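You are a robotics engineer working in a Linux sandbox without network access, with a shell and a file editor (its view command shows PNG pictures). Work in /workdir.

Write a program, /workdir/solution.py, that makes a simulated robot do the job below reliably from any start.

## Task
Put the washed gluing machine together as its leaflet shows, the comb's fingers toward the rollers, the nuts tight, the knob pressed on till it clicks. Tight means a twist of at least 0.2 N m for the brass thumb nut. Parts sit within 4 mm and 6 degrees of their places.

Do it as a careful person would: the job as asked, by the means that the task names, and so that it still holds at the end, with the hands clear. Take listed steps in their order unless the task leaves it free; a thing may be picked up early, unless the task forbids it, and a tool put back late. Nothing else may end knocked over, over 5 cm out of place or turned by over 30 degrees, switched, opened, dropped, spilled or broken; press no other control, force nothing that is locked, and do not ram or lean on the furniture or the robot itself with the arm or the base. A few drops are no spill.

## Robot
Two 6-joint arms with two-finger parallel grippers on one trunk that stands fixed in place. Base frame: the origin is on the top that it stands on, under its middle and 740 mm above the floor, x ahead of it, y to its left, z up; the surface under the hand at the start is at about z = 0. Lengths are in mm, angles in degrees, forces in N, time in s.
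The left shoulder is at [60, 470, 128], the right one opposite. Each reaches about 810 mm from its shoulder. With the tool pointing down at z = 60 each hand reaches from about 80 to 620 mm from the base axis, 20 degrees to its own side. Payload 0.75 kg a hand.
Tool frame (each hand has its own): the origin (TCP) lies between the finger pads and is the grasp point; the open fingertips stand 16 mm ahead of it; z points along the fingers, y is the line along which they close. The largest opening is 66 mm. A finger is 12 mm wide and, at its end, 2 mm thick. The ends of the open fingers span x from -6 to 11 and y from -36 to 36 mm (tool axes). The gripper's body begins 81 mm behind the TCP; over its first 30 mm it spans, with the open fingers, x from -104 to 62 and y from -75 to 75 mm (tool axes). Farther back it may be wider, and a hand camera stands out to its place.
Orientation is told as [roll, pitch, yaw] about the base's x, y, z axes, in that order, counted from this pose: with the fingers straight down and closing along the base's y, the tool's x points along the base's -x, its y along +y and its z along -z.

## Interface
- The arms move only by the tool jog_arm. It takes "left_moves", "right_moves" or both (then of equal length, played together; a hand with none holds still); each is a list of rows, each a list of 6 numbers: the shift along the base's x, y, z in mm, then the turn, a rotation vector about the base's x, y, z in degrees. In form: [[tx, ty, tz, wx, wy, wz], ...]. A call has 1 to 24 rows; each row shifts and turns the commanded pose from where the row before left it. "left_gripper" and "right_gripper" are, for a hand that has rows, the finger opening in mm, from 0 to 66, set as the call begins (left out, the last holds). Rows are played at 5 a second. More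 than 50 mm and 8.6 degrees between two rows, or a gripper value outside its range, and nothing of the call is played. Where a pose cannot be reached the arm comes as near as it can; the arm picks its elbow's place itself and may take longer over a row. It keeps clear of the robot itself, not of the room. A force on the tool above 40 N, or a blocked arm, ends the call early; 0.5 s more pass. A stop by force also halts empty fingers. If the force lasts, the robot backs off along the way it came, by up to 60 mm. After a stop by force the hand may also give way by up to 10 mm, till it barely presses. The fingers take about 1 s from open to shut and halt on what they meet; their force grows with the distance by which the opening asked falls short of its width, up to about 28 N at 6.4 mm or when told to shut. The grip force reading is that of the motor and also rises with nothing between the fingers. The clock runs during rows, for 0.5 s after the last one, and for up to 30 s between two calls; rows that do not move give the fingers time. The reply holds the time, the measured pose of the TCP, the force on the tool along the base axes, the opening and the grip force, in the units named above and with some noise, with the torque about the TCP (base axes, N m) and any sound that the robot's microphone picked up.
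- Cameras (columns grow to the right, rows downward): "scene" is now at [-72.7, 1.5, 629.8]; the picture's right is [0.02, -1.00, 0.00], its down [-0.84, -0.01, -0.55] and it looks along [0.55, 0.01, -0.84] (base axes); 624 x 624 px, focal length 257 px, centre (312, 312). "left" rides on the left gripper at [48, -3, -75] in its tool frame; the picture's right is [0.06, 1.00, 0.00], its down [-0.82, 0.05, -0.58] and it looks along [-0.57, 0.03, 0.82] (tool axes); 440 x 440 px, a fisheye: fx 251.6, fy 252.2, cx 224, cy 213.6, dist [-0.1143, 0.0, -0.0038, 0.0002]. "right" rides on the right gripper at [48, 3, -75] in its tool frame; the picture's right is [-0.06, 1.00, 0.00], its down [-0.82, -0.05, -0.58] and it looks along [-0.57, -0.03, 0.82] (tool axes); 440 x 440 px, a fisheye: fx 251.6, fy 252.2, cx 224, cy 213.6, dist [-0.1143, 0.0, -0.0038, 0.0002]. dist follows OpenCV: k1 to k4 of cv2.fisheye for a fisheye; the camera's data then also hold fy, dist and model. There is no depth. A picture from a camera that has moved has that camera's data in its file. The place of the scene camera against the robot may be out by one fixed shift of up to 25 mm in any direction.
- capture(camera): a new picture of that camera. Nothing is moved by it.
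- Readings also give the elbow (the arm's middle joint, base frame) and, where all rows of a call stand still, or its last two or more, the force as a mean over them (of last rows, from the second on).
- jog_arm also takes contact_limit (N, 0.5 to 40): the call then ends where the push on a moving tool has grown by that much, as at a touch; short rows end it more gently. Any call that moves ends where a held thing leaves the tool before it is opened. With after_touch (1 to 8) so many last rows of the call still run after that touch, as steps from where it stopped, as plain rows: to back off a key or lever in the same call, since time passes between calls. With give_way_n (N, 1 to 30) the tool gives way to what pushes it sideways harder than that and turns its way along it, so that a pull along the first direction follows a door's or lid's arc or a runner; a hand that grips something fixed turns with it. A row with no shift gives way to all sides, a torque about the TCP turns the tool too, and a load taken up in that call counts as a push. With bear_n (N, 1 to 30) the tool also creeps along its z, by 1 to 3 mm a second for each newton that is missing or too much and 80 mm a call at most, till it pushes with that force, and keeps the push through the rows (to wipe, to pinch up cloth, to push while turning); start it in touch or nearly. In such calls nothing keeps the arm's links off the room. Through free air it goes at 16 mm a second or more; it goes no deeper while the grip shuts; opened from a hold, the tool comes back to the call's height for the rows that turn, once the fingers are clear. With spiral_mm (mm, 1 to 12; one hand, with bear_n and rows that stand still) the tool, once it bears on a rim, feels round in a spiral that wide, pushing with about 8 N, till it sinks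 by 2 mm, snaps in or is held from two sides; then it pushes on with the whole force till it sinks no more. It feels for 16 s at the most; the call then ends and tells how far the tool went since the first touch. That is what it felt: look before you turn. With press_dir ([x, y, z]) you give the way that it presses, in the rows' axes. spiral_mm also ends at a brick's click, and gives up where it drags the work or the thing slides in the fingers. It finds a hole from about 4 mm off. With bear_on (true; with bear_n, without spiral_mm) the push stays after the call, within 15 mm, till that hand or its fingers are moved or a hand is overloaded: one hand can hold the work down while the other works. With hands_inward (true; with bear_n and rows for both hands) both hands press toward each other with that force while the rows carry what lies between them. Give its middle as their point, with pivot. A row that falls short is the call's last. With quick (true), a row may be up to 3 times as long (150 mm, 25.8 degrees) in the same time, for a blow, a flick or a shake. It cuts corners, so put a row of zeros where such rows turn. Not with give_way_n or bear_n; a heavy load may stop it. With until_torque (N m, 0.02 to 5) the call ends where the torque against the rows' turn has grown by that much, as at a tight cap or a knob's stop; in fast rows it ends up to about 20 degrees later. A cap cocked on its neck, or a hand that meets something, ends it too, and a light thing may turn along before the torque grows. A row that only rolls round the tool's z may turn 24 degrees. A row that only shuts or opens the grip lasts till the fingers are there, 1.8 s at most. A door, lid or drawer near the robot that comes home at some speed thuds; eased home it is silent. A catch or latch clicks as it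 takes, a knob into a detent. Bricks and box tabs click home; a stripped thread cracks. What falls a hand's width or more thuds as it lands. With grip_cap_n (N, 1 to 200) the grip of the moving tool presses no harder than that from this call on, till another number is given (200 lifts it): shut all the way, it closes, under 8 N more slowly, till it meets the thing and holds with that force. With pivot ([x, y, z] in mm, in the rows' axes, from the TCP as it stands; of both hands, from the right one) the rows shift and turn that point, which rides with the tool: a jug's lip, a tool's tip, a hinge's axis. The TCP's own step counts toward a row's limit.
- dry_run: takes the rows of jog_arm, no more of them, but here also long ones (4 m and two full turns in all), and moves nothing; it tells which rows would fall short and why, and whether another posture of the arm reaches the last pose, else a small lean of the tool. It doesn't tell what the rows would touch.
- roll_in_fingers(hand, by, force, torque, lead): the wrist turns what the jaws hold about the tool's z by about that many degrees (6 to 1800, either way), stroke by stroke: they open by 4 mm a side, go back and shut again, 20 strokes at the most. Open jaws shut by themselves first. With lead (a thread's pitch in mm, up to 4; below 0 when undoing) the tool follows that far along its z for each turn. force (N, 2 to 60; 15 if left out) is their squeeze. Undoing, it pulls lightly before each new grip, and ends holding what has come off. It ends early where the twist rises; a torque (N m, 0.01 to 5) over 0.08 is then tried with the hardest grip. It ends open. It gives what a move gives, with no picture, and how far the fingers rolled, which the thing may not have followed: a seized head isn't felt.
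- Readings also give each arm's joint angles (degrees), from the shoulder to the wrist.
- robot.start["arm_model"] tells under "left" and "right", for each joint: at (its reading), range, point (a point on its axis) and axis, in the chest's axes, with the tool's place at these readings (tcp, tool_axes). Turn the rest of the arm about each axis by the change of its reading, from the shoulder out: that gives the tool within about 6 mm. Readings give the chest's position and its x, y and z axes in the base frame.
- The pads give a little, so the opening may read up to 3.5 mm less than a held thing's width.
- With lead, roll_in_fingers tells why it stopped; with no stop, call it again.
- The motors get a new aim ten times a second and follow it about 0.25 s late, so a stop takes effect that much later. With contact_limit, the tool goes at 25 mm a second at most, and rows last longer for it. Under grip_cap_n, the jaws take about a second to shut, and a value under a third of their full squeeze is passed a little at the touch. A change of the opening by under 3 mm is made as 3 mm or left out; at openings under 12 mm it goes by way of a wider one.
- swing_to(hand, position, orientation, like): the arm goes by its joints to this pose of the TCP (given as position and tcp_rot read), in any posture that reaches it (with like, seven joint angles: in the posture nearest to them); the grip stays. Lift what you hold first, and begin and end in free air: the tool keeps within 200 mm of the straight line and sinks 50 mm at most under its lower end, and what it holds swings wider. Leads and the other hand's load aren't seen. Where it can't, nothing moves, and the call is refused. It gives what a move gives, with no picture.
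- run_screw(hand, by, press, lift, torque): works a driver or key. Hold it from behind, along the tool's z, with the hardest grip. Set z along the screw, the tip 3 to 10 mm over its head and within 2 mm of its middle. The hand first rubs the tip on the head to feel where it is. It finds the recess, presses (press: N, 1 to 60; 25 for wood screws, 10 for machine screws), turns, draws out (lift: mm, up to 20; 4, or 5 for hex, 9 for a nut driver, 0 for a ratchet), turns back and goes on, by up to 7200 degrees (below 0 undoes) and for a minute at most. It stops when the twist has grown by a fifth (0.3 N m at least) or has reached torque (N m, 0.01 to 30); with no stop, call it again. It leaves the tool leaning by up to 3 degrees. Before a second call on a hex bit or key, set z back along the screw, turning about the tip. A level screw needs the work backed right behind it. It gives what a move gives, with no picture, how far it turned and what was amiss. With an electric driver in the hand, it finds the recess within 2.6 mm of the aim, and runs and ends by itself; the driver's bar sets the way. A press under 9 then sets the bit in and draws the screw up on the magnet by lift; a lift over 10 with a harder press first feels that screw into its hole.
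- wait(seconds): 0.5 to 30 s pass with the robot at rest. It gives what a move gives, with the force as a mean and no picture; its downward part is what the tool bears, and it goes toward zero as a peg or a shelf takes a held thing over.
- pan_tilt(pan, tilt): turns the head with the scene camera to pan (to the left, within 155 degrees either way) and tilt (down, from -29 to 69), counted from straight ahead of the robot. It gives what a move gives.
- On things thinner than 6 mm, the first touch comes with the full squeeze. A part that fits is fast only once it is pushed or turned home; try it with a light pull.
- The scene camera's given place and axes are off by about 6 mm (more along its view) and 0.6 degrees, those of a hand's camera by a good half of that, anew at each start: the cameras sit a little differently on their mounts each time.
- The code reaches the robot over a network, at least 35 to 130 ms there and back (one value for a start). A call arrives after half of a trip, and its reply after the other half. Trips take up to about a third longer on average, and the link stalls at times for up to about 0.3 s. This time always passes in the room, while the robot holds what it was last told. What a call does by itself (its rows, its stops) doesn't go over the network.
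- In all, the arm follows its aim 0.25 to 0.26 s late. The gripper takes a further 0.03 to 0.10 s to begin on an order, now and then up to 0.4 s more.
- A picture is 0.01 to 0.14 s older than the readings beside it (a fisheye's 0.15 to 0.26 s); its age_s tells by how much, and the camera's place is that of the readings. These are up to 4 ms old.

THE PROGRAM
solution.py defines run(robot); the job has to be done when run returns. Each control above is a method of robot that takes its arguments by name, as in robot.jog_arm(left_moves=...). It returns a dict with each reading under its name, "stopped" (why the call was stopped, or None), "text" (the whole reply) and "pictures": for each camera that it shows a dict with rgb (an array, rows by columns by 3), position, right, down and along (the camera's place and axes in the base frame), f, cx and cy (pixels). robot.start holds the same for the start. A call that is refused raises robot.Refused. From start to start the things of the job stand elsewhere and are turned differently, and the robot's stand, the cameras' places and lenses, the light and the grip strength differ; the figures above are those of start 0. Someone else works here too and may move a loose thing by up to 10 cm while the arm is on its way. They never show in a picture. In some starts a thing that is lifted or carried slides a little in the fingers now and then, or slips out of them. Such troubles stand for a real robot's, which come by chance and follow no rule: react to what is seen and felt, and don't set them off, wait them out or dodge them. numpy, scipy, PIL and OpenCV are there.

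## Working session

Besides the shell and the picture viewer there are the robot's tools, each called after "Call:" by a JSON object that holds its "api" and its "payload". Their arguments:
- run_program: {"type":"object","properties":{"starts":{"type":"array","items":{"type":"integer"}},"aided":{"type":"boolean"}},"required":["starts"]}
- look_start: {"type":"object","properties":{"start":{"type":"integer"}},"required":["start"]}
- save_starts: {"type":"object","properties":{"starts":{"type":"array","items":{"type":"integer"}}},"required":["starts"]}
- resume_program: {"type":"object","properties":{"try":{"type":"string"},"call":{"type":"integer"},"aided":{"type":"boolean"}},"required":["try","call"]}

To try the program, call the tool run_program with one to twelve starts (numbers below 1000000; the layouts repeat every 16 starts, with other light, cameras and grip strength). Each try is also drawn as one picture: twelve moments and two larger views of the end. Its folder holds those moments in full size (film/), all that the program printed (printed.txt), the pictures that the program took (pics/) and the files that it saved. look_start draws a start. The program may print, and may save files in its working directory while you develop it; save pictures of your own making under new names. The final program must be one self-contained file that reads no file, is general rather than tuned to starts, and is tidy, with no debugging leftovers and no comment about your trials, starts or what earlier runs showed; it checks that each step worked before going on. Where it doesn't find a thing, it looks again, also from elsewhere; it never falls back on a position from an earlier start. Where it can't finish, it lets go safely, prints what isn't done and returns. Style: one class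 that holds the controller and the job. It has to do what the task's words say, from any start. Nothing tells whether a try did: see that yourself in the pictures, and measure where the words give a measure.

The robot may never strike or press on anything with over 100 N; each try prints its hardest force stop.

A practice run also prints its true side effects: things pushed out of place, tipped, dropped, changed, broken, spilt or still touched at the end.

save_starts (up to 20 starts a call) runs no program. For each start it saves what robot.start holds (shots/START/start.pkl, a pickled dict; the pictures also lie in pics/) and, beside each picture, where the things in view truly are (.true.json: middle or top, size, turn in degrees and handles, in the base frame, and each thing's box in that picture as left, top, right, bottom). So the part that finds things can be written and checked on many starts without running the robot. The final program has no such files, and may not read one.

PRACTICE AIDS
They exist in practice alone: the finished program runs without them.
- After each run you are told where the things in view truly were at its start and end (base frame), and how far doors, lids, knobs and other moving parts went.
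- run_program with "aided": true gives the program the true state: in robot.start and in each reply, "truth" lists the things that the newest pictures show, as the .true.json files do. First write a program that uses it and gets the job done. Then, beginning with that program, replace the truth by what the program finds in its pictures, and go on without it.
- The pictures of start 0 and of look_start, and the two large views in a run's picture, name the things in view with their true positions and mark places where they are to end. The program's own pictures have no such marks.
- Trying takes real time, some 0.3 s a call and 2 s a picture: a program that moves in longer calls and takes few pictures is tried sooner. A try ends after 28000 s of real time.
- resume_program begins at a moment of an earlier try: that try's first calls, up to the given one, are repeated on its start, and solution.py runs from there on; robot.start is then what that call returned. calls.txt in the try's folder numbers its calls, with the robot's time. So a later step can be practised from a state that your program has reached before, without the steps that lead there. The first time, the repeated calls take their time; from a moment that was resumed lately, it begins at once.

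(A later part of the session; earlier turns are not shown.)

Call:
{"api": "run_program", "payload": {"starts": [1056,1057,1058,1059,1060,1061,1062,1063]}}

```text
start 1056: the program ran to its end; ended at 2208 s after 1148 calls; force stops 0; side effects: none; picture: runs/075_start1056/film.png
truly, at the start (base frame, mm): glue pan middle [482.0, -75.0, 14.0], turned 92.0 degrees; bronze half bearing middle [157.0, 75.0, 8.0], turned 44.0 degrees; white spacer block middle [400.0, -383.0, 21.0], turned -49.0 degrees; bronze half bearing middle [230.0, -333.0, 8.0], turned -56.0 degrees; black cap bar middle [218.0, -255.0, 6.0], turned -24.0 degrees; bronze half bearing middle [410.0, -177.0, 8.0], turned -88.0 degrees; white spacer block middle [217.0, -165.0, 21.0], turned 94.0 degrees; bronze half bearing middle [305.0, -315.0, 8.0], turned -69.0 degrees; black cap bar middle [406.0, -481.0, 6.0], turned 100.0 degrees; brass glue roller middle [231.0, 277.0, 38.0], turned -177.0 degrees; rubber feed roller middle [300.0, 289.0, 28.0], turned -177.0 degrees; steel metering roller middle [360.0, 293.0, 27.0], turned -177.0 degrees; pick-off comb middle [468.0, 248.0, 22.0], turned 113.0 degrees; brass thumb nut middle [271.0, -396.0, 7.0], turned 132.0 degrees; brass thumb nut middle [392.0, 48.0, 7.0], turned 55.0 degrees; brass thumb nut middle [155.0, -25.0, 7.0], turned -167.0 degrees
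truly, at the end (base frame, mm): glue pan middle [300.0, 1.0, 22.0], turned 90.0 degrees; bronze half bearing middle [300.0, 101.0, 44.0], turned 90.0 degrees; white spacer block middle [300.0, 101.0, 73.0], turned 90.0 degrees; bronze half bearing middle [300.0, 100.0, 102.0], turned 90.0 degrees; black cap bar middle [300.0, -101.0, 117.0], turned -90.0 degrees; white spacer block middle [300.0, -100.0, 73.0], turned 90.0 degrees; bronze half bearing middle [300.0, -100.0, 102.0], turned -90.0 degrees; black cap bar middle [299.0, 99.0, 117.0], turned -90.0 degrees; brass glue roller middle [300.0, -6.0, 52.0], turned -180.0 degrees; rubber feed roller middle [301.0, 2.0, 94.0], turned -180.0 degrees; steel metering roller middle [342.0, -1.0, 52.0], turned 180.0 degrees; pick-off comb middle [262.0, -1.0, 67.0], turned -90.0 degrees; brass thumb nut middle [325.0, -100.0, 130.0], turned 164.0 degrees; brass thumb nut middle [275.0, 100.0, 130.0], turned -31.0 degrees; brass thumb nut middle [325.0, 100.0, 130.0], turned -147.0 degrees; brass thumb nut middle [275.0, -100.0, 130.0], turned -105.0 degrees
Setback: the bearing slipped out of the right hand.
The gluing machine is put together.

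start 1057: the program ran to its end; ended at 2165 s after 1136 calls; force stops 0; side effects: none; picture: runs/075_start1057/film.png
truly, at the start (base frame, mm): glue pan middle [438.0, 64.0, 14.0], turned -90.0 degrees; bronze half bearing middle [106.0, 16.0, 8.0], turned 160.0 degrees; white spacer block middle [316.0, 163.0, 21.0], turned 177.0 degrees; bronze half bearing middle [247.0, -304.0, 8.0], turned -53.0 degrees; black cap bar middle [545.0, -462.0, 6.0], turned -86.0 degrees; bronze half bearing middle [270.0, -193.0, 8.0], turned 127.0 degrees; white spacer block middle [557.0, -340.0, 21.0], turned -103.0 degrees; bronze half bearing middle [120.0, -301.0, 8.0], turned -125.0 degrees; black cap bar middle [459.0, -115.0, 6.0], turned 178.0 degrees; brass glue roller middle [261.0, 383.0, 38.0], turned 159.0 degrees; rubber feed roller middle [328.0, 365.0, 28.0], turned 159.0 degrees; steel metering roller middle [384.0, 343.0, 27.0], turned 159.0 degrees; pick-off comb middle [517.0, 360.0, 11.0], turned -91.0 degrees; brass thumb nut middle [268.0, -410.0, 7.0], turned -132.0 degrees; brass thumb nut middle [197.0, -234.0, 7.0], turned -72.0 degrees; brass thumb nut middle [439.0, -339.0, 7.0], turned -89.0 degrees
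truly, at the end (base frame, mm): glue pan middle [300.0, 0.0, 22.0], turned -90.0 degrees; bronze half bearing middle [300.0, 100.0, 44.0], turned 90.0 degrees; white spacer block middle [300.0, 100.0, 73.0], turned -90.0 degrees; bronze half bearing middle [300.0, 100.0, 102.0], turned 90.0 degrees; black cap bar middle [299.0, 101.0, 117.0], turned 90.0 degrees; white spacer block middle [300.0, -100.0, 73.0], turned -90.0 degrees; bronze half bearing middle [300.0, -100.0, 102.0], turned 90.0 degrees; black cap bar middle [300.0, -100.0, 117.0], turned 91.0 degrees; brass glue roller middle [300.0, -6.0, 52.0], turned -180.0 degrees; rubber feed roller middle [301.0, -1.0, 94.0], turned -180.0 degrees; steel metering roller middle [342.0, -1.0, 52.0], turned 0.0 degrees; pick-off comb middle [262.0, -1.0, 67.0], turned -90.0 degrees; brass thumb nut middle [275.0, -100.0, 130.0], turned -97.0 degrees; brass thumb nut middle [275.0, 100.0, 130.0], turned -71.0 degrees; brass thumb nut middle [325.0, -100.0, 130.0], turned -52.0 degrees; brass thumb nut middle [325.0, 100.0, 130.0], turned 38.0 degrees
The gluing machine is put together.

start 1058: the program ran to its end; ended at 2366 s after 1148 calls; force stops 0; side effects: none; picture: runs/075_start1058/film.png
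truly, at the start (base frame, mm): glue pan middle [457.0, 92.0, 14.0], turned 105.0 degrees; bronze half bearing middle [559.0, -418.0, 8.0], turned 6.0 degrees; white spacer block middle [178.0, -293.0, 21.0], turned -155.0 degrees; bronze half bearing middle [252.0, -333.0, 8.0], turned -99.0 degrees; black cap bar middle [154.0, -103.0, 6.0], turned 86.0 degrees; bronze half bearing middle [443.0, -228.0, 8.0], turned -81.0 degrees; white spacer block middle [539.0, -348.0, 21.0], turned 129.0 degrees; bronze half bearing middle [376.0, -417.0, 8.0], turned -58.0 degrees; black cap bar middle [321.0, -306.0, 6.0], turned 12.0 degrees; brass glue roller middle [159.0, 244.0, 38.0], turned 174.0 degrees; rubber feed roller middle [229.0, 245.0, 28.0], turned 174.0 degrees; steel metering roller middle [289.0, 239.0, 27.0], turned 174.0 degrees; pick-off comb middle [346.0, 214.0, 24.0], turned 77.0 degrees; brass thumb nut middle [390.0, -273.0, 7.0], turned 144.0 degrees; brass thumb nut middle [68.0, -261.0, 7.0], turned -24.0 degrees; brass thumb nut middle [173.0, -192.0, 7.0], turned -152.0 degrees
truly, at the end (base frame, mm): glue pan middle [300.0, -49.0, 22.0], turned 90.0 degrees; bronze half bearing middle [300.0, 50.0, 44.0], turned -90.0 degrees; white spacer block middle [300.0, 50.0, 73.0], turned -90.0 degrees; bronze half bearing middle [300.0, 50.0, 102.0], turned -90.0 degrees; black cap bar middle [300.0, 50.0, 117.0], turned -90.0 degrees; white spacer block middle [300.0, -150.0, 73.0], turned -90.0 degrees; bronze half bearing middle [300.0, -150.0, 102.0], turned -90.0 degrees; black cap bar middle [300.0, -151.0, 117.0], turned -90.0 degrees; brass glue roller middle [299.0, -56.0, 52.0], turned -180.0 degrees; rubber feed roller middle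 [300.0, -50.0, 94.0], turned 180.0 degrees; steel metering roller middle [342.0, -51.0, 52.0], turned -180.0 degrees; pick-off comb middle [262.0, -51.0, 67.0], turned -90.0 degrees; brass thumb nut middle [275.0, 50.0, 130.0], turned -174.0 degrees; brass thumb nut middle [325.0, 50.0, 130.0], turned -23.0 degrees; brass thumb nut middle [275.0, -150.0, 130.0], turned 180.0 degrees; brass thumb nut middle [325.0, -150.0, 130.0], turned -87.0 degrees
Setback: the bearing slipped out of the right hand.
Setback: the bearing slipped out of the right hand.
Setback: the bearing slipped out of the right hand.
The gluing machine is put together.

start 1059: the program ran to its end; ended at 72 s after 36 calls; force stops 0; side effects: none; picture: runs/075_start1059/film.png
truly, at the start (base frame, mm): 
truly, at the end (base frame, mm): 
Setback: no free way for the left arm.
Setback: no free way for the left arm.
Setback: no free way for the left arm.
Setback: no free way for the left arm.
Setback: no free way for the left arm.
Setback: no free way for the left arm.
Setback: no free way for the left arm.
Setback: no free way for the left arm.
Setback: no free way for the left arm.
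Setback: no free way for the left arm.
Not done: step 1, the bearing.
Not done: step 2, the bearing.
Not done: step 3, the pan.
Not done: step 4, the brass roller.
Not done: step 5, the comb.
Not done: step 6, the steel roller.
Not done: step 7, the spacer.
Not done: step 8, the spacer.
Not done: step 9, the rubber roller.
Not done: step 10, the bearing.
Not done: step 11, the bearing.
Not done: step 12, the cap bar.
Not done: step 13, the cap bar.
Not done: step 14, the nut.
Not done: step 15, the nut.
Not done: step 16, the nut.
Not done: step 17, the nut.
Not done: step 18, the knob.

start 1060: the program ran to its end; ended at 2192 s after 1117 calls; force stops 0; side effects: none; picture: runs/075_start1060/film.png
truly, at the start (base frame, mm): glue pan middle [451.0, -44.0, 14.0], turned 95.0 degrees; bronze half bearing middle [167.0, -90.0, 8.0], turned -143.0 degrees; white spacer block middle [312.0, -285.0, 21.0], turned 158.0 degrees; bronze half bearing middle [119.0, -324.0, 8.0], turned -130.0 degrees; black cap bar middle [445.0, -175.0, 6.0], turned -67.0 degrees; bronze half bearing middle [164.0, -226.0, 8.0], turned -60.0 degrees; white spacer block middle [254.0, -517.0, 21.0], turned -1.0 degrees; bronze half bearing middle [278.0, -350.0, 8.0], turned -125.0 degrees; black cap bar middle [476.0, -349.0, 6.0], turned 105.0 degrees; brass glue roller middle [159.0, 262.0, 38.0], turned 178.0 degrees; rubber feed roller middle [228.0, 267.0, 28.0], turned 178.0 degrees; steel metering roller middle [288.0, 264.0, 27.0], turned 178.0 degrees; pick-off comb middle [498.0, 275.0, 11.0], turned 89.0 degrees; brass thumb nut middle [378.0, -384.0, 7.0], turned -1.0 degrees; brass thumb nut middle [208.0, -543.0, 7.0], turned -2.0 degrees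; brass thumb nut middle [333.0, -384.0, 7.0], turned -77.0 degrees
truly, at the end (base frame, mm): glue pan middle [300.0, -51.0, 22.0], turned 91.0 degrees; bronze half bearing middle [300.0, 50.0, 44.0], turned -90.0 degrees; white spacer block middle [300.0, 50.0, 73.0], turned -90.0 degrees; bronze half bearing middle [300.0, -150.0, 102.0], turned -90.0 degrees; black cap bar middle [300.0, -151.0, 117.0], turned 90.0 degrees; white spacer block middle [300.0, -150.0, 73.0], turned 90.0 degrees; bronze half bearing middle [300.0, 50.0, 102.0], turned 90.0 degrees; black cap bar middle [300.0, 50.0, 117.0], turned -90.0 degrees; brass glue roller middle [300.0, -57.0, 52.0], turned -180.0 degrees; rubber feed roller middle [300.0, -48.0, 94.0], turned 0.0 degrees; steel metering roller middle [342.0, -51.0, 52.0], turned 180.0 degrees; pick-off comb middle [263.0, -51.0, 67.0], turned -90.0 degrees; brass thumb nut middle [275.0, 50.0, 130.0], turned 48.0 degrees; brass thumb nut middle [325.0, -150.0, 130.0], turned 30.0 degrees; brass thumb nut middle [325.0, 50.0, 130.0], turned 33.0 degrees; brass thumb nut middle [275.0, -150.0, 130.0], turned -34.0 degrees
Setback: the pan does not lie where it was seen.
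Setback: the bearing slipped out of the right hand.
The gluing machine is put together.

start 1061: the program ran to its end; ended at 2113 s after 1126 calls; force stops 0; side effects: none; picture: runs/075_start1061/film.png
truly, at the start (base frame, mm): glue pan middle [474.0, 17.0, 14.0], turned -94.0 degrees; bronze half bearing middle [491.0, -535.0, 8.0], turned 41.0 degrees; white spacer block middle [269.0, -450.0, 21.0], turned -48.0 degrees; bronze half bearing middle [306.0, -320.0, 8.0], turned -71.0 degrees; black cap bar middle [444.0, -149.0, 6.0], turned 47.0 degrees; bronze half bearing middle [256.0, -213.0, 8.0], turned -90.0 degrees; white spacer block middle [217.0, -95.0, 21.0], turned -174.0 degrees; bronze half bearing middle [150.0, -363.0, 8.0], turned -96.0 degrees; black cap bar middle [381.0, -390.0, 6.0], turned 122.0 degrees; brass glue roller middle [180.0, 287.0, 38.0], turned 175.0 degrees; rubber feed roller middle [250.0, 288.0, 28.0], turned 175.0 degrees; steel metering roller middle [310.0, 282.0, 27.0], turned 175.0 degrees; pick-off comb middle [452.0, 310.0, 19.0], turned 18.0 degrees; brass thumb nut middle [369.0, -519.0, 7.0], turned -155.0 degrees; brass thumb nut middle [127.0, -86.0, 7.0], turned 8.0 degrees; brass thumb nut middle [229.0, -255.0, 7.0], turned -76.0 degrees
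truly, at the end (base frame, mm): glue pan middle [300.0, -49.0, 22.0], turned -90.0 degrees; bronze half bearing middle [300.0, 51.0, 44.0], turned 90.0 degrees; white spacer block middle [300.0, 51.0, 73.0], turned 90.0 degrees; bronze half bearing middle [300.0, 50.0, 102.0], turned 90.0 degrees; black cap bar middle [300.0, -150.0, 117.0], turned -90.0 degrees; white spacer block middle [300.0, -150.0, 73.0], turned 90.0 degrees; bronze half bearing middle [300.0, -150.0, 102.0], turned -90.0 degrees; black cap bar middle [300.0, 50.0, 117.0], turned -89.0 degrees; brass glue roller middle [300.0, -56.0, 52.0], turned -180.0 degrees; rubber feed roller middle [300.0, -49.0, 94.0], turned 0.0 degrees; steel metering roller middle [342.0, -51.0, 52.0], turned -180.0 degrees; pick-off comb middle [262.0, -51.0, 67.0], turned -90.0 degrees; brass thumb nut middle [325.0, -150.0, 130.0], turned -104.0 degrees; brass thumb nut middle [325.0, 50.0, 130.0], turned 62.0 degrees; brass thumb nut middle [275.0, -150.0, 130.0], turned -62.0 degrees; brass thumb nut middle [275.0, 50.0, 130.0], turned 34.0 degrees
The gluing machine is put together.

start 1062: the program ran to its end; ended at 2839 s after 1405 calls; force stops 0; side effects: none; picture: runs/075_start1062/film.png
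truly, at the start (base frame, mm): 
truly, at the end (base frame, mm): glue pan middle [300.0, 0.0, 22.0], turned -90.0 degrees; bronze half bearing middle [300.0, 100.0, 44.0], turned -90.0 degrees; white spacer block middle [300.0, -100.0, 73.0], turned -90.0 degrees; bronze half bearing middle [300.0, 100.0, 102.0], turned -90.0 degrees; black cap bar middle [300.0, 100.0, 117.0], turned -90.0 degrees; white spacer block middle [300.0, 100.0, 73.0], turned -90.0 degrees; bronze half bearing middle [300.0, -100.0, 102.0], turned 90.0 degrees; black cap bar middle [300.0, -100.0, 117.0], turned 90.0 degrees; brass glue roller middle [300.0, -7.0, 52.0], turned -180.0 degrees; rubber feed roller middle [300.0, 1.0, 94.0], turned 0.0 degrees; steel metering roller middle [342.0, -1.0, 52.0], turned 180.0 degrees; pick-off comb middle [262.0, 0.0, 67.0], turned -90.0 degrees; brass thumb nut middle [325.0, 100.0, 130.0], turned -24.0 degrees; brass thumb nut middle [275.0, 100.0, 130.0], turned 147.0 degrees; brass thumb nut middle [275.0, -100.0, 130.0], turned -32.0 degrees; brass thumb nut middle [325.0, -100.0, 130.0], turned 4.0 degrees
Setback: the bearing slipped out of the left hand.
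Setback: the bearing slipped out of the left hand.
Setback: the cap bar slipped out of the right hand.
Setback: the nut does not lie where it was seen.
Setback: the nut slipped out of the right hand.
Setback: the knob does not lie where it was seen.
Setback: the knob is not seen in its place.
The gluing machine is put together.

start 1063: the program ran to its end; ended at 2084 s after 1065 calls; force stops 0; side effects: none; picture: runs/075_start1063/film.png
truly, at the start (base frame, mm): 
truly, at the end (base frame, mm): glue pan middle [300.0, -49.0, 22.0], turned 91.0 degrees; white spacer block middle [300.0, -150.0, 73.0], turned 90.0 degrees; bronze half bearing middle [300.0, 50.0, 102.0], turned 90.0 degrees; black cap bar middle [300.0, 50.0, 117.0], turned -89.0 degrees; bronze half bearing middle [300.0, 50.0, 44.0], turned 90.0 degrees; white spacer block middle [300.0, 50.0, 73.0], turned -90.0 degrees; bronze half bearing middle [300.0, -150.0, 102.0], turned -90.0 degrees; black cap bar middle [300.0, -150.0, 117.0], turned 90.0 degrees; brass glue roller middle [300.0, -56.0, 52.0], turned -180.0 degrees; rubber feed roller middle [300.0, -49.0, 94.0], turned 0.0 degrees; steel metering roller middle [342.0, -51.0, 52.0], turned -180.0 degrees; pick-off comb middle [263.0, -51.0, 67.0], turned -90.0 degrees; brass thumb nut middle [325.0, 50.0, 130.0], turned 38.0 degrees; brass thumb nut middle [275.0, 50.0, 130.0], turned 167.0 degrees; brass thumb nut middle [325.0, -150.0, 130.0], turned -170.0 degrees; brass thumb nut middle [275.0, -150.0, 130.0], turned 153.0 degrees
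Setback: the nut slipped out of the right hand.
The gluing machine is put together.
```

```bash
cd /workdir; ls runs/075_start1059 runs/075_start1059/pics; cut -c1-220 runs/075_start1059/calls.txt; grep -n "def " src/50_control.py; sed -n '/def terrain/,$p' src/50_control.py
```

```text
runs/075_start1059:
calls.txt
film
film.png
pics
printed.txt
solution.py

runs/075_start1059/pics:
000_left.json
000_left.png
000_right.json
000_right.png
000_scene.json
000_scene.png
1 6.4 s jog_arm
2 7.2 s jog_arm
3 8.2 s jog_arm
4 9.1 s jog_arm
5 13.8 s jog_arm
6 14.7 s jog_arm
7 15.7 s jog_arm
8 16.6 s jog_arm
9 21.4 s jog_arm
10 22.3 s jog_arm
11 23.2 s jog_arm
12 24.1 s jog_arm
13 29.2 s jog_arm
14 30.0 s jog_arm
15 31.0 s jog_arm
16 31.9 s jog_arm
17 36.9 s jog_arm
18 37.8 s jog_arm
19 38.7 s jog_arm
20 39.6 s jog_arm
21 45.0 s jog_arm
22 45.8 s jog_arm
23 46.8 s jog_arm
24 47.6 s jog_arm
25 53.2 s jog_arm
26 54.0 s jog_arm
27 55.0 s jog_arm
28 55.9 s jog_arm
29 61.3 s jog_arm
30 62.2 s jog_arm
31 63.2 s jog_arm
32 64.0 s jog_arm
33 69.3 s jog_arm
34 70.1 s jog_arm
35 71.1 s jog_arm
36 72.0 s jog_arm
6:    def __init__(self, robot):
25:    def motors(self, arm):
29:    def angles(self, arm):
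32:    def tool(self, arm):
35:    def gap(self, arm):
38:    def by_distance(self, point):
41:    def machine(self, errors=None):
47:    def play(self, arm, aims, gap=None, halts=(), **options):
82:    def anchor(self, arm):
86:    def follow(self, arm, path, pace=30, rest=1, **options):
105:    def glide(self, arm, goal, pace=12, **options):
112:    def trace(self, arm, offsets, **options):
118:    def shift(self, arm, offset, pace=5, **options):
122:    def lift(self, arm, height):
125:    def line_up(self, arm, goal, point, back, within=0.6):
148:    def roll(self, arm, angle, pace=22, **options):
153:    def fingers(self, arm, gap, **options):
158:    def standing(self):
162:    def terrain(self, skip=None):
174:    def clearance(self, points):
178:    def body(self, arm, gap=None):
185:    def routes(self, arm, start, goal):
187:        def beside(corner):
206:    def find_way(self, arm, goal, gap=None):
208:        def rooms(path, heights):
230:    def travel(self, arm, goal, gap=None, path=None):
241:    def park(self, arm):
248:    def camera(self, arm, errors, motors):
252:    def look(self, arm, lost=False):
263:        def apparent(errors):
288:    def look_at(self, arm, point, distance, yaw=0, pitch=0, lost=False):
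306:    def chart(self, view, parts=None):
312:        def charted(mask, most=2.2):
325:    def scan(self, view, centre, radius, kinds=KINDS):
327:        def rank(part):
349:    def survey(self, distance=290, yaw=0, kinds=KINDS):
372:    def spot_frame(self):
389:    def get_bearings(self):
    def terrain(self, skip=None):
        """Height maps of all that stands on the table: with a tight, a fair and a wide margin."""
        heights = np.float32(14 * cv2.morphologyEx(np.uint8(self.clutter), cv2.MORPH_OPEN, np.ones((9, 9))))
        for shape, place in self.standing() + [(p.kind.shape, p.pose) for p in self.loose if p is not skip]:
            stamp(heights, shape, place)
        tight, fair, wide = (cv2.dilate(heights, disc(margin)) for margin in (2, 6, 12))
        bare = cv2.morphologyEx(np.uint8(self.bare), cv2.MORPH_CLOSE, np.ones((15, 15)))
        bare[:, int(self.machine()[1, 3] + SPAN - 40 - MAP_CORNER[1]):] = 0
        space = cv2.distanceTransform(np.uint8(bare & (heights == 0) & (self.walls > 70)), cv2.DIST_L2, 5)
        return Record(tight=tight, fair=fair, wide=wide, walls=self.walls, space=space, tried=self.tried,
                      errors={arm.hand: self.errors[arm.span] for arm in self.arms})

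    def clearance(self, points):
        """How far these points are above what stands near them."""
        return (points[:, 2] - below(self.terrain().wide, points)).min()

    def body(self, arm, gap=None):
        """Points of the gripper and of what it holds, in tool axes."""
        points = hand_points(self.gap(arm) if gap is None else gap)
        if arm.held:
            points = np.vstack((points, carry(arm.grasp, arm.held.cloud)))
        return points

    def routes(self, arm, start, goal):
        """Outlines of ways to a pose.  A small part goes round the open machine rather than across it."""
        def beside(corner):
            offset = carry(self.machine(), corner) - (goal @ arm.grasp)[:3, 3]
            return np.r_[joints(arm.hand, pose(*offset[:2]) @ goal)[:5], end[5]]

        end = joints(arm.hand, goal)
        aheads = np.outer((0, 0.3), (end - start) * (1, 0, 0, 0, 0, 1))
        routes = [Record(stops=(start + ahead, end - ahead), share=share, radii=radii, cost=0) for ahead, share, radii
                  in itertools.product(aheads, (1, 0.35), ((0, 600), (300, 460), (370, 370), (290, 290)))]
        if not arm.held or max(arm.held.plan) > 100:
            return routes
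        ring = np.array([beside(corner) for corner in RING])
        routes += [Record(stops=np.roll(ring[::way], first, 0)[:count], share=1, radii=(0, 600))
                   for count, way, first in itertools.product((1, 2, 3, 4), SIDES, range(len(ring))) if count + way]
        for route in routes:
            path = [start, *(raised(arm.hand, q, TIP[None], 0, route.radii) for q in route.stops), end]
            track = np.array([(inverse(self.machine()) @ forward(arm.hand, q) @ arm.grasp)[:2, 3] for q in fine(path)])
            route.cost = norm(np.diff(track, axis=0)) @ (0.15 + 2 * (np.abs(track[1:]) < (85, 120)).all(1))
        return sorted(routes, key=lambda route: route.cost)

    def find_way(self, arm, goal, gap=None):
        """A path of joint angles through free air to a pose, over whatever lies in between; or None."""
        def rooms(path, heights):
            return np.array([room(arm.hand, q, points, heights, terrain.walls) for q in fine(path)])

        terrain = self.terrain()
        points = np.vstack([self.body(arm, g) for g in {self.gap(arm), self.gap(arm) if gap is None else gap}])
        start, end = self.angles(arm), joints(arm.hand, goal)
        ends = [rooms((q, q), terrain.wide)[0] for q in (start, end)]
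        best = np.inf, None
        for route, height in itertools.product(self.routes(arm, start, goal), (0, 100, 170, 210, 260)):
            if route.cost > best[0]:
                break
            first, last = (raised(arm.hand, q, points, route.share * height) for q in (start, end))
            path = [start, first, *(raised(arm.hand, q, points, height, route.radii) for q in route.stops), last, end]
            lack = np.maximum(18 - rooms(path, terrain.wide), 0)
            if (cost := lack @ lack + height / 2 + route.cost) < best[0]:
                margins = rooms(path, terrain.tight)
                if margins.min() >= min(0, margins[0] - 3):
                    best = cost, path[1:]
            if best[1] and lack.max() <= max(18 - min(ends), 0) < 12:
                break
        return best[1]

    def travel(self, arm, goal, gap=None, path=None):
        """Take the tool to a pose, with the other arm out of the way."""
        for other in self.arms:
            if other is not arm and goal is not PARKED[arm.hand]:
                self.park(other)
        path = path or self.find_way(arm, goal, gap)
        if path is None:
            raise Setback(f"no free way for the {arm.hand} arm")
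        self.follow(arm, path, 24 if arm.held else 34, rest=2, gap=gap)
        arm.trim = np.zeros(6)

    def park(self, arm):
        if not arm.parked:
            self.travel(arm, PARKED[arm.hand])
            arm.parked = True

    # ------------------------------------------------------------------ looking

    def camera(self, arm, errors, motors):
        mount = arm.mount @ twist(errors[arm.span][12:])
        return forward(arm.hand, flexed(motors, errors[arm.span])) @ mount

    def look(self, arm, lost=False):
        """A hand camera's view.  Where the frame shows in it, it also teaches the calibration."""
        mount = arm.mount @ twist(self.errors[arm.span][12:])
        view = make_view(self.robot.capture(camera=arm.hand)["pictures"][arm.hand], (mount, self.gap(arm)), arm.mat)
        motors = joints(arm.hand, view.pose @ inverse(arm.given))
        view.pose = self.camera(arm, self.errors, motors)
        view.motors = motors  #dev
        others = self.standing()[1:] + [(part.kind.shape, part.pose) for part in self.loose]
        if arm.held:
            others.append((arm.held.shape, view.pose @ inverse(mount) @ arm.grasp))

        def apparent(errors):
            return view.pose @ inverse(self.camera(arm, errors, motors)) @ self.machine(errors)

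        machine = self.machine()
        slopes = np.zeros((6, len(self.errors)))
        for k in np.r_[0:3, arm.span]:
            slopes[:, k] = between(machine, apparent(self.errors + 0.01 * np.eye(len(self.errors))[k])) / 0.01
        jitter = slopes[:, arm.span][:, 12:] * (0.5, 0.5, 0.5, 0.12, 0.12, 0.12)
        doubt = slopes @ self.doubt @ slopes.T + jitter @ jitter.T
        fit = fit_edges(view, FRAME, machine, doubt, others, (9, 6, 4, 2.5))
        if lost and fit.score < 0.6:
            fit = find_frame(view, machine, doubt)
        view.fit = fit  #dev
        view.sees_frame = fit.length > 60 and fit.score > 0.45
        if view.sees_frame:
            gain = self.doubt @ slopes.T @ np.linalg.inv(doubt)
            left = np.linalg.inv(fit.information / 2 + np.linalg.inv(doubt))
            self.errors = self.errors + gain @ between(machine, fit.pose)
            self.doubt = self.doubt - gain @ (doubt - left) @ gain.T
            view.pose = self.machine() @ inverse(fit.pose) @ view.pose
        view.machine = self.machine()
        view.tool = view.pose @ inverse(arm.mount @ twist(self.errors[arm.span][12:]))
        arm.trim = joints(arm.hand, view.tool) - flexed(motors, self.errors[arm.span])
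        return view

    def look_at(self, arm, point, distance, yaw=0, pitch=0, lost=False):
        """View a point from about this distance, with the hand turned as nearly so as can be."""
        terrain, points = self.terrain(), self.body(arm, 66)
        sight = arm.mount[:3, 3] + distance * spin(1, -13)[:, 2]
        out = point - SHOULDERS[arm.hand]
        lean = np.r_[unit(out[:2]) @ spin(2, -90)[:2, :2].T, 0]
        for tilt, turn in sorted(itertools.product((0, 12, 24, 36, 48, -12, -24, -36), range(-180, 180, 30)),
                                 key=lambda pair: abs(pair[0]) + abs(pair[1]) / 3):
            tool = twist(np.r_[0, 0, 0, lean * tilt]) @ pose(pitch=pitch, yaw=yaw + turn) @ DOWN
            tool[:3, 3] = point - tool[:3, :3] @ sight
            q = joints(arm.hand, tool)
            if in_range(q) and room(arm.hand, q, points, terrain.wide, terrain.walls) > 20:
                path = self.find_way(arm, tool, 66)
                if path is not None:
                    self.travel(arm, tool, 66, path)
                    return self.look(arm, lost)
        return None

    def chart(self, view, parts=None):
        """Note where a view shows the bare table, walls, and things other than these parts."""
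        rows, columns = np.indices(np.array(MAP_SIZE) // 2) * 2 + 0.5
        points = np.stack((rows + MAP_CORNER[0], columns + MAP_CORNER[1], 0 * rows), -1)
        places, slant = project(view, points), norm(points - view.pose[:3, 3]) / view.pose[2, 3]

        def charted(mask, most=2.2):
            return np.kron(sample(mask, places) & (slant < most), np.ones((2, 2), bool))

        green = np.any([view.free & False] + blobs(view.tints == MAT, 400), 0)
        self.seen |= charted(view.tints > BURNT)
        self.bare |= charted(green)
        self.pale |= charted(np.isin(view.tints, (PALE, DIM)))
        self.walls = wall_distance(self.pale & ~self.bare | ~self.seen, self.bare, self.machine())
        if parts is not None:
            known = np.any([silhouette(view, shape, place, 4) for shape, place in self.standing() + parts], 0)
            self.clutter &= ~charted(view.tints == MAT)
            self.clutter |= charted((view.tints > MAT) & ~known, 1.25)

    def scan(self, view, centre, radius, kinds=KINDS):
        """Bring the list of loose parts up to date round a place.  Gives what this view shows there."""
        def rank(part):
            return (part.quality - 0.7) * part.shown * math.sqrt(part.scale)

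        middle_y = self.machine()[1, 3]
        view.walled = below(self.walls, on_level(view, np.indices(view.free.shape[::-1]).T, 0)) < 0
        known = [part for part in self.loose if norm(part.pose[:2, 3] - centre[:2]) < radius]
        fits = [fit for fit in find_parts(view, kinds, centre, radius, self.standing(), self.fallen, known)
                if on_table(carry(fit.pose, fit.kind.cloud), self.walls) and fit.pose[1, 3] < middle_y + SPAN]
        news = list(fits)
        for part in list(self.loose):
            now = judge(view, part.kind, Record(pose=part.pose, score=0, length=0))
            rivals = [fit for fit in news if clash(fit, now, self.fallen) or fit.kind is part.kind
                      and norm(fit.pose[:3, 3] - part.pose[:3, 3]) < 0.5 * min(fit.kind.plan) + 10]
            gone = now.shown > 0.7 and now.inner < -0.35 and norm(part.pose[:2, 3] - centre[:2]) < radius
            if gone or any(rank(fit) > 0.8 * rank(part) for fit in rivals):
                self.loose = [other for other in self.loose if other is not part]
            else:
                news = [fit for fit in news if not any(fit is rival for rival in rivals)]
        self.loose += news
        self.chart(view, [(part.kind.shape, part.pose) for part in self.loose + fits])
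        return fits

    def survey(self, distance=290, yaw=0, kinds=KINDS):
        """Look the table over for loose parts."""
        middle_y = self.machine()[1, 3]
        ticks = np.arange(0, 640, 30), np.arange(-600, middle_y + SPAN - 20, 30), 10.
        spots = np.stack(np.meshgrid(*ticks), -1).reshape(-1, 3)
        inward = np.abs(carry(inverse(self.machine()), spots)[:, :2]) - (60, 110)
        spots = spots[[on_table(spot[None], self.walls) for spot in spots] & (inward > 0).any(1)]
        for arm in self.arms[::-1]:
            while True:
                mine = spots[(spots[:, 1] > middle_y + 60) == (arm.hand == "left")]
                crowd = (np.abs(mine[:, None] - spots) < (0.3 * distance, 0.5 * distance, 1)).all(2).sum(1)
                if not len(mine) or crowd.max() < 3:
                    break
                point = mine[crowd.argmax()]
                view = self.look_at(arm, point, distance, yaw)
                done = norm(spots - point) < 50
                if view:
                    self.scan(view, point, 0.75 * distance, kinds)
                    glare = np.any([~view.free] + blobs(view.tints == BURNT, 2500), 0)
                    clear = cv2.erode(np.uint8(~glare), disc(18)) & view.open
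                    done |= (norm(spots - point) < 0.7 * distance) & (sample(clear, project(view, spots)) > 0)
                spots = spots[~done]

    def spot_frame(self):
        """Find the frame with the head's camera, turning the head if it isn't in sight."""
        picture = self.robot.start["pictures"]["scene"]
        for pan, tilt in ((0, 50), (25, 55), (-25, 55), (0, 35), (0, 65)):
            view = make_view(picture)
            for red in blobs(cv2.dilate(np.uint8(view.tints == RED), disc(2)), 500)[:1]:
                guess = pose(*on_level(view, middle(red), 25)[:2])
                fit = find_frame(view, guess, spread((20, 20, 20, 1.5, 1.5, 6)))
                self.note('FRAME', fit.score, fit.length)
                if fit.score > 0.3:
                    self.errors[:2] = self.focus[:2] = fit.pose[:2, 3]
                    view.pose = self.machine() @ inverse(fit.pose) @ view.pose
                    return self.chart(view)
            self.robot.pan_tilt(pan=pan, tilt=tilt)
            picture = self.robot.capture(camera="scene")["pictures"]["scene"]
        raise Setback("the machine's frame is not seen")

    def get_bearings(self):
        """Find the frame and the free table, calibrate both arms on the frame, and look for the parts."""
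        for arm in self.arms:
            view = make_view(self.robot.start["pictures"][arm.hand])
            arm.mat = view.mat
            arm.mount = fit_fingers(view, arm.given, self.robot.start[arm.hand + "_finger_gap"])
        if self.walls is None:
            self.spot_frame()
        for arm, side in zip(self.arms, (-1, 1)):
            sightings = 0
            for distance, yaw, pitch, y in ((320, 0, 0, 30), (300, -70, -15, 20), (250, 30, 0, 80), (330, -60, -35, 0)):
                point = carry(self.machine(), np.array((0, side * y, 20)))
                if view := self.look_at(arm, point, distance, side * yaw, pitch, lost=True):
                    self.chart(view)
                    sightings += view.sees_frame
            if sightings < 2:
                raise Setback(f"the {arm.hand} hand does not see the frame")
        self.survey()
```

View /workdir/runs/075_start1059/film.png

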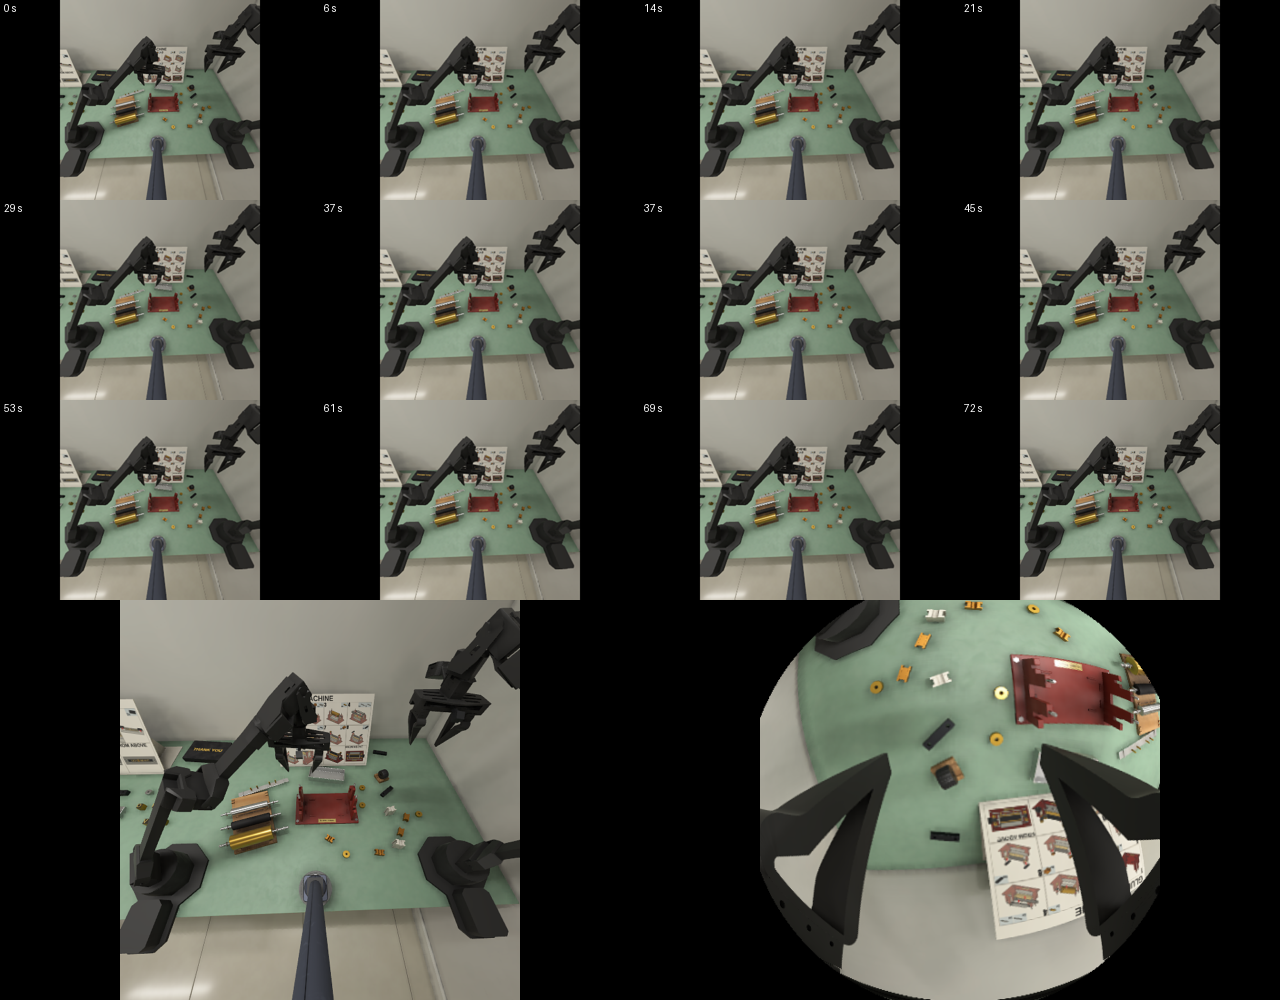

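Call:
{"api": "save_starts", "payload": {"starts": [1059,2003,2019,2035,2051,2067,2000,2001,2002,2004,2005,2006,2007,2008,2009,2010,2011,2012,2013,2014]}}

```text
shots/1059: start.pkl, 
shots/2003: start.pkl, 
shots/2019: start.pkl, 
shots/2035: start.pkl, 
shots/2051: start.pkl, 
shots/2067: start.pkl, 
shots/2000: start.pkl, pics/000_scene.true.json, pics/000_right.true.json, pics/000_left.true.json
shots/2001: start.pkl, pics/000_scene.true.json, pics/000_right.true.json, pics/000_left.true.json
shots/2002: start.pkl, pics/000_scene.true.json, pics/000_right.true.json, pics/000_left.true.json
shots/2004: start.pkl, pics/000_scene.true.json, pics/000_right.true.json, pics/000_left.true.json
shots/2005: start.pkl, pics/000_scene.true.json, pics/000_right.true.json, pics/000_left.true.json
shots/2006: start.pkl, 
shots/2007: start.pkl, 
shots/2008: start.pkl, 
shots/2009: start.pkl, pics/000_scene.true.json, pics/000_right.true.json, pics/000_left.true.json
shots/2010: start.pkl, 
shots/2011: start.pkl, pics/000_scene.true.json, pics/000_right.true.json, pics/000_left.true.json
shots/2012: start.pkl, 
shots/2013: start.pkl, 
shots/2014: start.pkl, pics/000_scene.true.json, pics/000_right.true.json, pics/000_left.true.json
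```

```bash
cd /workdir; ls shots | tr '\n' ' '; cat src/40_table.py; sed -n 1,46p src/50_control.py; sed -n '/def free_hands/,$p' src/60_handle.py; grep -n "^PARKED" -A3 src/*.py; ls dev/t_*
```

```text
0 1 10 1059 11 12 13 14 15 2 2000 2001 2002 2003 2004 2005 2006 2007 2008 2009 2010 2011 2012 2013 2014 2019 2035 2051 2067 3 31 32 33 34 35 36 37 38 39 4 40 41 42 43 44 45 46 47 48 49 5 50 51 6 7 8 9 
# ---------------------------------------------------------------------------------- the table

MAP_CORNER, MAP_SIZE = np.array((-320, -900)), (1150, 1750)  # maps have one cell per mm
SPAN = 440  # how far to the left of the frame its parts may lie
FEET = (  # the robot halts a hand this near to a level disc of this middle and radius
    (75, (60, 470, 50), 43), (75, (60, -470, 50), 43), (32, (0, 0, 20), 28))
RING = np.array(  # the corners of a way round the machine
    [(x * s, y * s, 0) for s in SIDES for x, y in ((-125, 145), (0, 175), (125, 145))])
PARKED = {"left": pose(350, 440, 280) @ DOWN, "right": pose(340, -400, 280) @ DOWN}


def cells(points):
    """Map pixels (column, row) under world points."""
    return (points[..., :2] - MAP_CORNER)[..., ::-1]


def below(heights, points):
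    rows, columns = np.clip(points[..., :2] - MAP_CORNER + 0.5, 0, np.subtract(MAP_SIZE, 1)).astype(int).T
    return heights[rows, columns].T


def stamp(heights, shape, place):
    """Raise a height map to the top of a shape."""
    for piece in shape.pieces:
        points = carry(place, piece)
        low = np.maximum(cells(points).min(0).astype(int) - 1, 0)
        high = cells(points).max(0).astype(int) + 3
        patch = heights[low[1]:high[1], low[0]:high[0]]
        if patch.size:
            mask = fill(patch.shape, [cells(points) - low])
            patch[mask] = np.maximum(patch[mask], points[:, 2].max())


def wall_distance(unknown, bare, machine):
    """Map of the distance to what is tall: the leaflet, the walls, the mast and all that lies unseen.

    Beside the robot's own body, where the cameras see little, the walls are taken to run straight on.
    """
    own = np.zeros(MAP_SIZE, np.uint8)
    cv2.circle(own, cells(machine[:3, 3]).astype(int), 170, 1, -1)
    unknown = cv2.morphologyEx(np.uint8(unknown), cv2.MORPH_CLOSE, np.ones((61, 61)))
    unknown[bare | (own > 0)] = 0
    unknown[:210 - MAP_CORNER[0]] = unknown[210 - MAP_CORNER[0]]
    unknown = cv2.morphologyEx(unknown, cv2.MORPH_OPEN, np.ones((41, 41)))
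    labels = cv2.connectedComponents(unknown)[1]
    tall = np.uint8(np.isin(labels, np.r_[labels[-1], labels[:, 0], labels[:, -1]]) & (unknown > 0))
    cv2.line(tall, cells(np.zeros(2)).astype(int), cells(np.array((-90, 0))).astype(int), 1, 50)
    return sum(sign * cv2.distanceTransform(mask, cv2.DIST_L2, 5) for sign, mask in ((1, 1 - tall), (-1, tall)))


def on_table(points, walls):
    """Whether a part with these points can be one of ours: off the walls and off the robot's feet."""
    middle = points.mean(0)[:2]
    return bool(below(walls, middle) > 12 and middle[0] > -30 and norm(middle) > 55
                and all(norm(middle - foot[:2]) > 115 for foot in SHOULDERS.values()))


def off_feet(point):
    """The level way out from the foot that a point is beside; zero if there is none."""
    outs = [((point - middle) * (1, 1, 0), near + radius) for near, middle, radius in FEET]
    return sum(unit(out) * (norm(out) < width + 22) for out, width in outs)


def fine(path):
    """Joint angles at short steps along a path."""
    return np.vstack([np.linspace(a, b, int(np.abs(b - a).max() / 1.5) + 2) for a, b in zip(path, path[1:])])


def raised(hand, q, points, height, radii=(0, 600)):
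    """A posture with the tool's points lifted toward a height, and the wrist within a span from the shoulder."""
    tool = forward(hand, q)
    tool = lifted(tool, max(height - carry(tool, points)[:, 2].min() - TIP[2], 0))
    *out, up = tool[:3, 3] - HAND * tool[:3, 2] - SHOULDERS[hand]
    radius = min(np.clip(norm(out), *radii), math.sqrt(max(598 ** 2 - up ** 2, 1)))
    tool[:2, 3] += np.array(out) * (radius / norm(out) - 1)
    return confined(joints(hand, tool), JOINT_RANGE)


def room(hand, q, points, heights, walls):
    """How far an arm, and these points of its tool, keep from the heights, the walls and its foot."""
    elbow, wrist, tool = limbs(hand, q)
    corners = carry(pose(*SHOULDERS[hand], yaw=q[0]), 300 * spin(1, q[1] - 11.3)[:, 2] + UPPER_CORNERS)
    points = carry(tool, points)
    return min((points[:, 2] - below(heights, points)).min(),
               below(walls, np.vstack((points, corners))).min() - 10,
               below(walls, np.linspace(elbow, wrist, 5)).min() - 32,
               norm(points[:, :2] - SHOULDERS[hand][:2]).min() - 85)


class Assembler:
    """The controller of both arms and the job that they do."""

    def __init__(self, robot):
        self.robot, self.reading = robot, robot.start
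        self.arms = [Record(hand=hand, span=slice(3 + 18 * k, 21 + 18 * k), held=None, grasp=None, width=54,
                            slack=np.zeros(6), trim=np.zeros(6), idle=[0.1], parked=False)
                     for k, hand in enumerate(("right", "left"))]
        # What is unknown: the frame's x, y and yaw, then for each arm its joints' offsets, their
        # give under weight and its camera's place.
        self.errors = np.zeros(39)
        self.doubt = np.diag(np.square(np.r_[25, 25, 3, np.tile(
            (1, 1, 1, 3, 3, 3.5, 0, .3, .3, .4, .4, 0, .5, .5, .9, .3, .3, .3), 2)]))
        self.loose, self.fitted, self.failures, self.tried, self.fallen = [], [], [], [], set()
        self.seen, self.bare, self.pale, self.clutter = np.zeros((4, *MAP_SIZE), bool)
        self.walls, self.worker, self.focus, self.clicked = None, None, np.zeros(3), False
        for arm in self.arms:
            arm.aim = self.motors(arm)
            arm.given = inverse(forward(arm.hand, arm.aim)) @ make_view(robot.start["pictures"][arm.hand]).pose

    # ------------------------------------------------------------------ where the arms are

    def motors(self, arm):
        read = self.reading
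        return joints(arm.hand, pose(*read[arm.hand + "_position"], *read[arm.hand + "_tcp_rot"]) @ DOWN)

    def angles(self, arm):
        return flexed(self.motors(arm), self.errors[arm.span]) + arm.trim

    def tool(self, arm):
        return forward(arm.hand, self.angles(arm))

    def gap(self, arm):
        return self.reading[arm.hand + "_finger_gap"]

    def by_distance(self, point):
        return sorted(self.arms, key=lambda arm: norm(point - SHOULDERS[arm.hand]))

    def machine(self, errors=None):
        x, y, yaw = (self.errors if errors is None else errors)[:3]
        return pose(x, y, yaw=yaw)

    # ------------------------------------------------------------------ moving

    def free_hands(self):
        """After a setback: put back what a hand still holds, and draw the hands off the work."""
        for arm in self.arms:
            if arm.held:
                if arm.held is KNOB:
                    self.shift(arm, -20 * Y)
                depth = -self.clearance(carry(self.carried(arm), arm.held.cloud))
                self.lift(arm, np.clip(depth + 20, 0, 150))
                self.watch(arm)
                self.put_back(arm, arm.origin)
            elif not arm.parked:
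                self.fingers(arm, np.clip(self.gap(arm) + 6, arm.width + 6, 66))
                depth = -self.clearance(carry(self.tool(arm), self.body(arm)))
                self.shift(arm, -np.clip(depth + 55, 0, 30) * self.tool(arm)[:3, 2], 8)

    def persist(self, action, kind=None):
        """Try an action until it works, clearing up and looking again after a setback.  Gives whether it did."""
        for attempt in range(10):
            try:
                if attempt:
                    self.free_hands()
                if attempt and kind:
                    self.search(kind)
                action()
                return True
            except (Setback, ValueError, IndexError, cv2.error) as setback:
                print(f"Setback: {setback}.")
                self.note('SETBACK', setback, self.where(setback))
        return False

    def do(self, number):
        """One step of the leaflet: put the part on, unless it is on already, and make sure of it."""
        step = STEPS[number]
        if len(self.fitted) == number:
            self.mount(self.fetch(step), step)
        (self.fasten if step.kind is NUT else self.press_home if step.kind is KNOB else self.inspect)(step)

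    def unload(self):
        """The last resort for a part that cannot be put back: lower it to what is beneath, and let go."""
        for arm in self.arms:
            if arm.held:
                lowest = carry(self.carried(arm), arm.held.cloud)[:, 2].min()
                self.shift(arm, -Z * min(lowest, 115), contact_limit=10, halts=("",))
                self.let_go(arm)

    def withdraw(self):
        for arm in sorted(self.arms, key=lambda arm: arm is not self.worker):
            self.park(arm)

    def assemble(self):
        """The whole job.  Gives the numbers of the steps that are not done."""
        undone = list(range(len(STEPS)))
        if not self.persist(self.get_bearings):
            return undone
        for number, step in enumerate(STEPS):
            if self.persist(functools.partial(self.do, number), step.kind):
                undone.remove(number)
            elif not self.persist(self.free_hands) or len(self.fitted) == number:
                break
        with contextlib.suppress(Setback):
            self.unload()
        self.persist(self.withdraw)
        return undone


def run(robot):
    undone = Assembler(robot).assemble()
    for number in undone:
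        print(f"Not done: step {number + 1}, the {STEPS[number].kind.name}.")
    if not undone:
        print("The gluing machine is put together.")
src/40_table.py:10:PARKED = {"left": pose(350, 440, 280) @ DOWN, "right": pose(340, -400, 280) @ DOWN}
src/40_table.py-11-
src/40_table.py-12-
src/40_table.py-13-def cells(points):
dev/t_31.py
dev/t_bias.py
dev/t_bias2.py
dev/t_bore.py
dev/t_c.py
dev/t_col.py
dev/t_comb.py
dev/t_comb2.py
dev/t_cover.py
dev/t_det.py
dev/t_det2.py
dev/t_dry.py
dev/t_dry2.py
dev/t_dry3.py
dev/t_dry4.py
dev/t_dry5.py
dev/t_e.py
dev/t_fing.py
dev/t_foot.py
dev/t_frame.py
dev/t_grip.py
dev/t_held.py
dev/t_held2.py
dev/t_hub.py
dev/t_hub2.py
dev/t_id.py
dev/t_id2.py
dev/t_id3.py
dev/t_id4.py
dev/t_knob.py
dev/t_lab.py
dev/t_light.py
dev/t_nutr.py
dev/t_off.py
dev/t_pics.py
dev/t_plan.py
dev/t_plan2.py
dev/t_plan3.py
dev/t_plan4.py
dev/t_plan5.py
dev/t_plan6.py
dev/t_plan7.py
dev/t_plan8.py
dev/t_plan9.py
dev/t_plank.py
dev/t_prof.py
dev/t_s11.py
dev/t_seat.py
dev/t_stat.py
dev/t_stat2.py
dev/t_stat3.py
dev/t_tight.py
dev/t_tight2.py
dev/t_tight3.py
dev/t_tmp.py
dev/t_track.py
dev/t_wall.py
dev/t_wall2.py
dev/t_wall3.py
dev/t_wall4.py
dev/t_way.py
dev/t_way2.py
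dev/t_way3.py
dev/t_way4.py
dev/t_wide.py
dev/t_x.py
```

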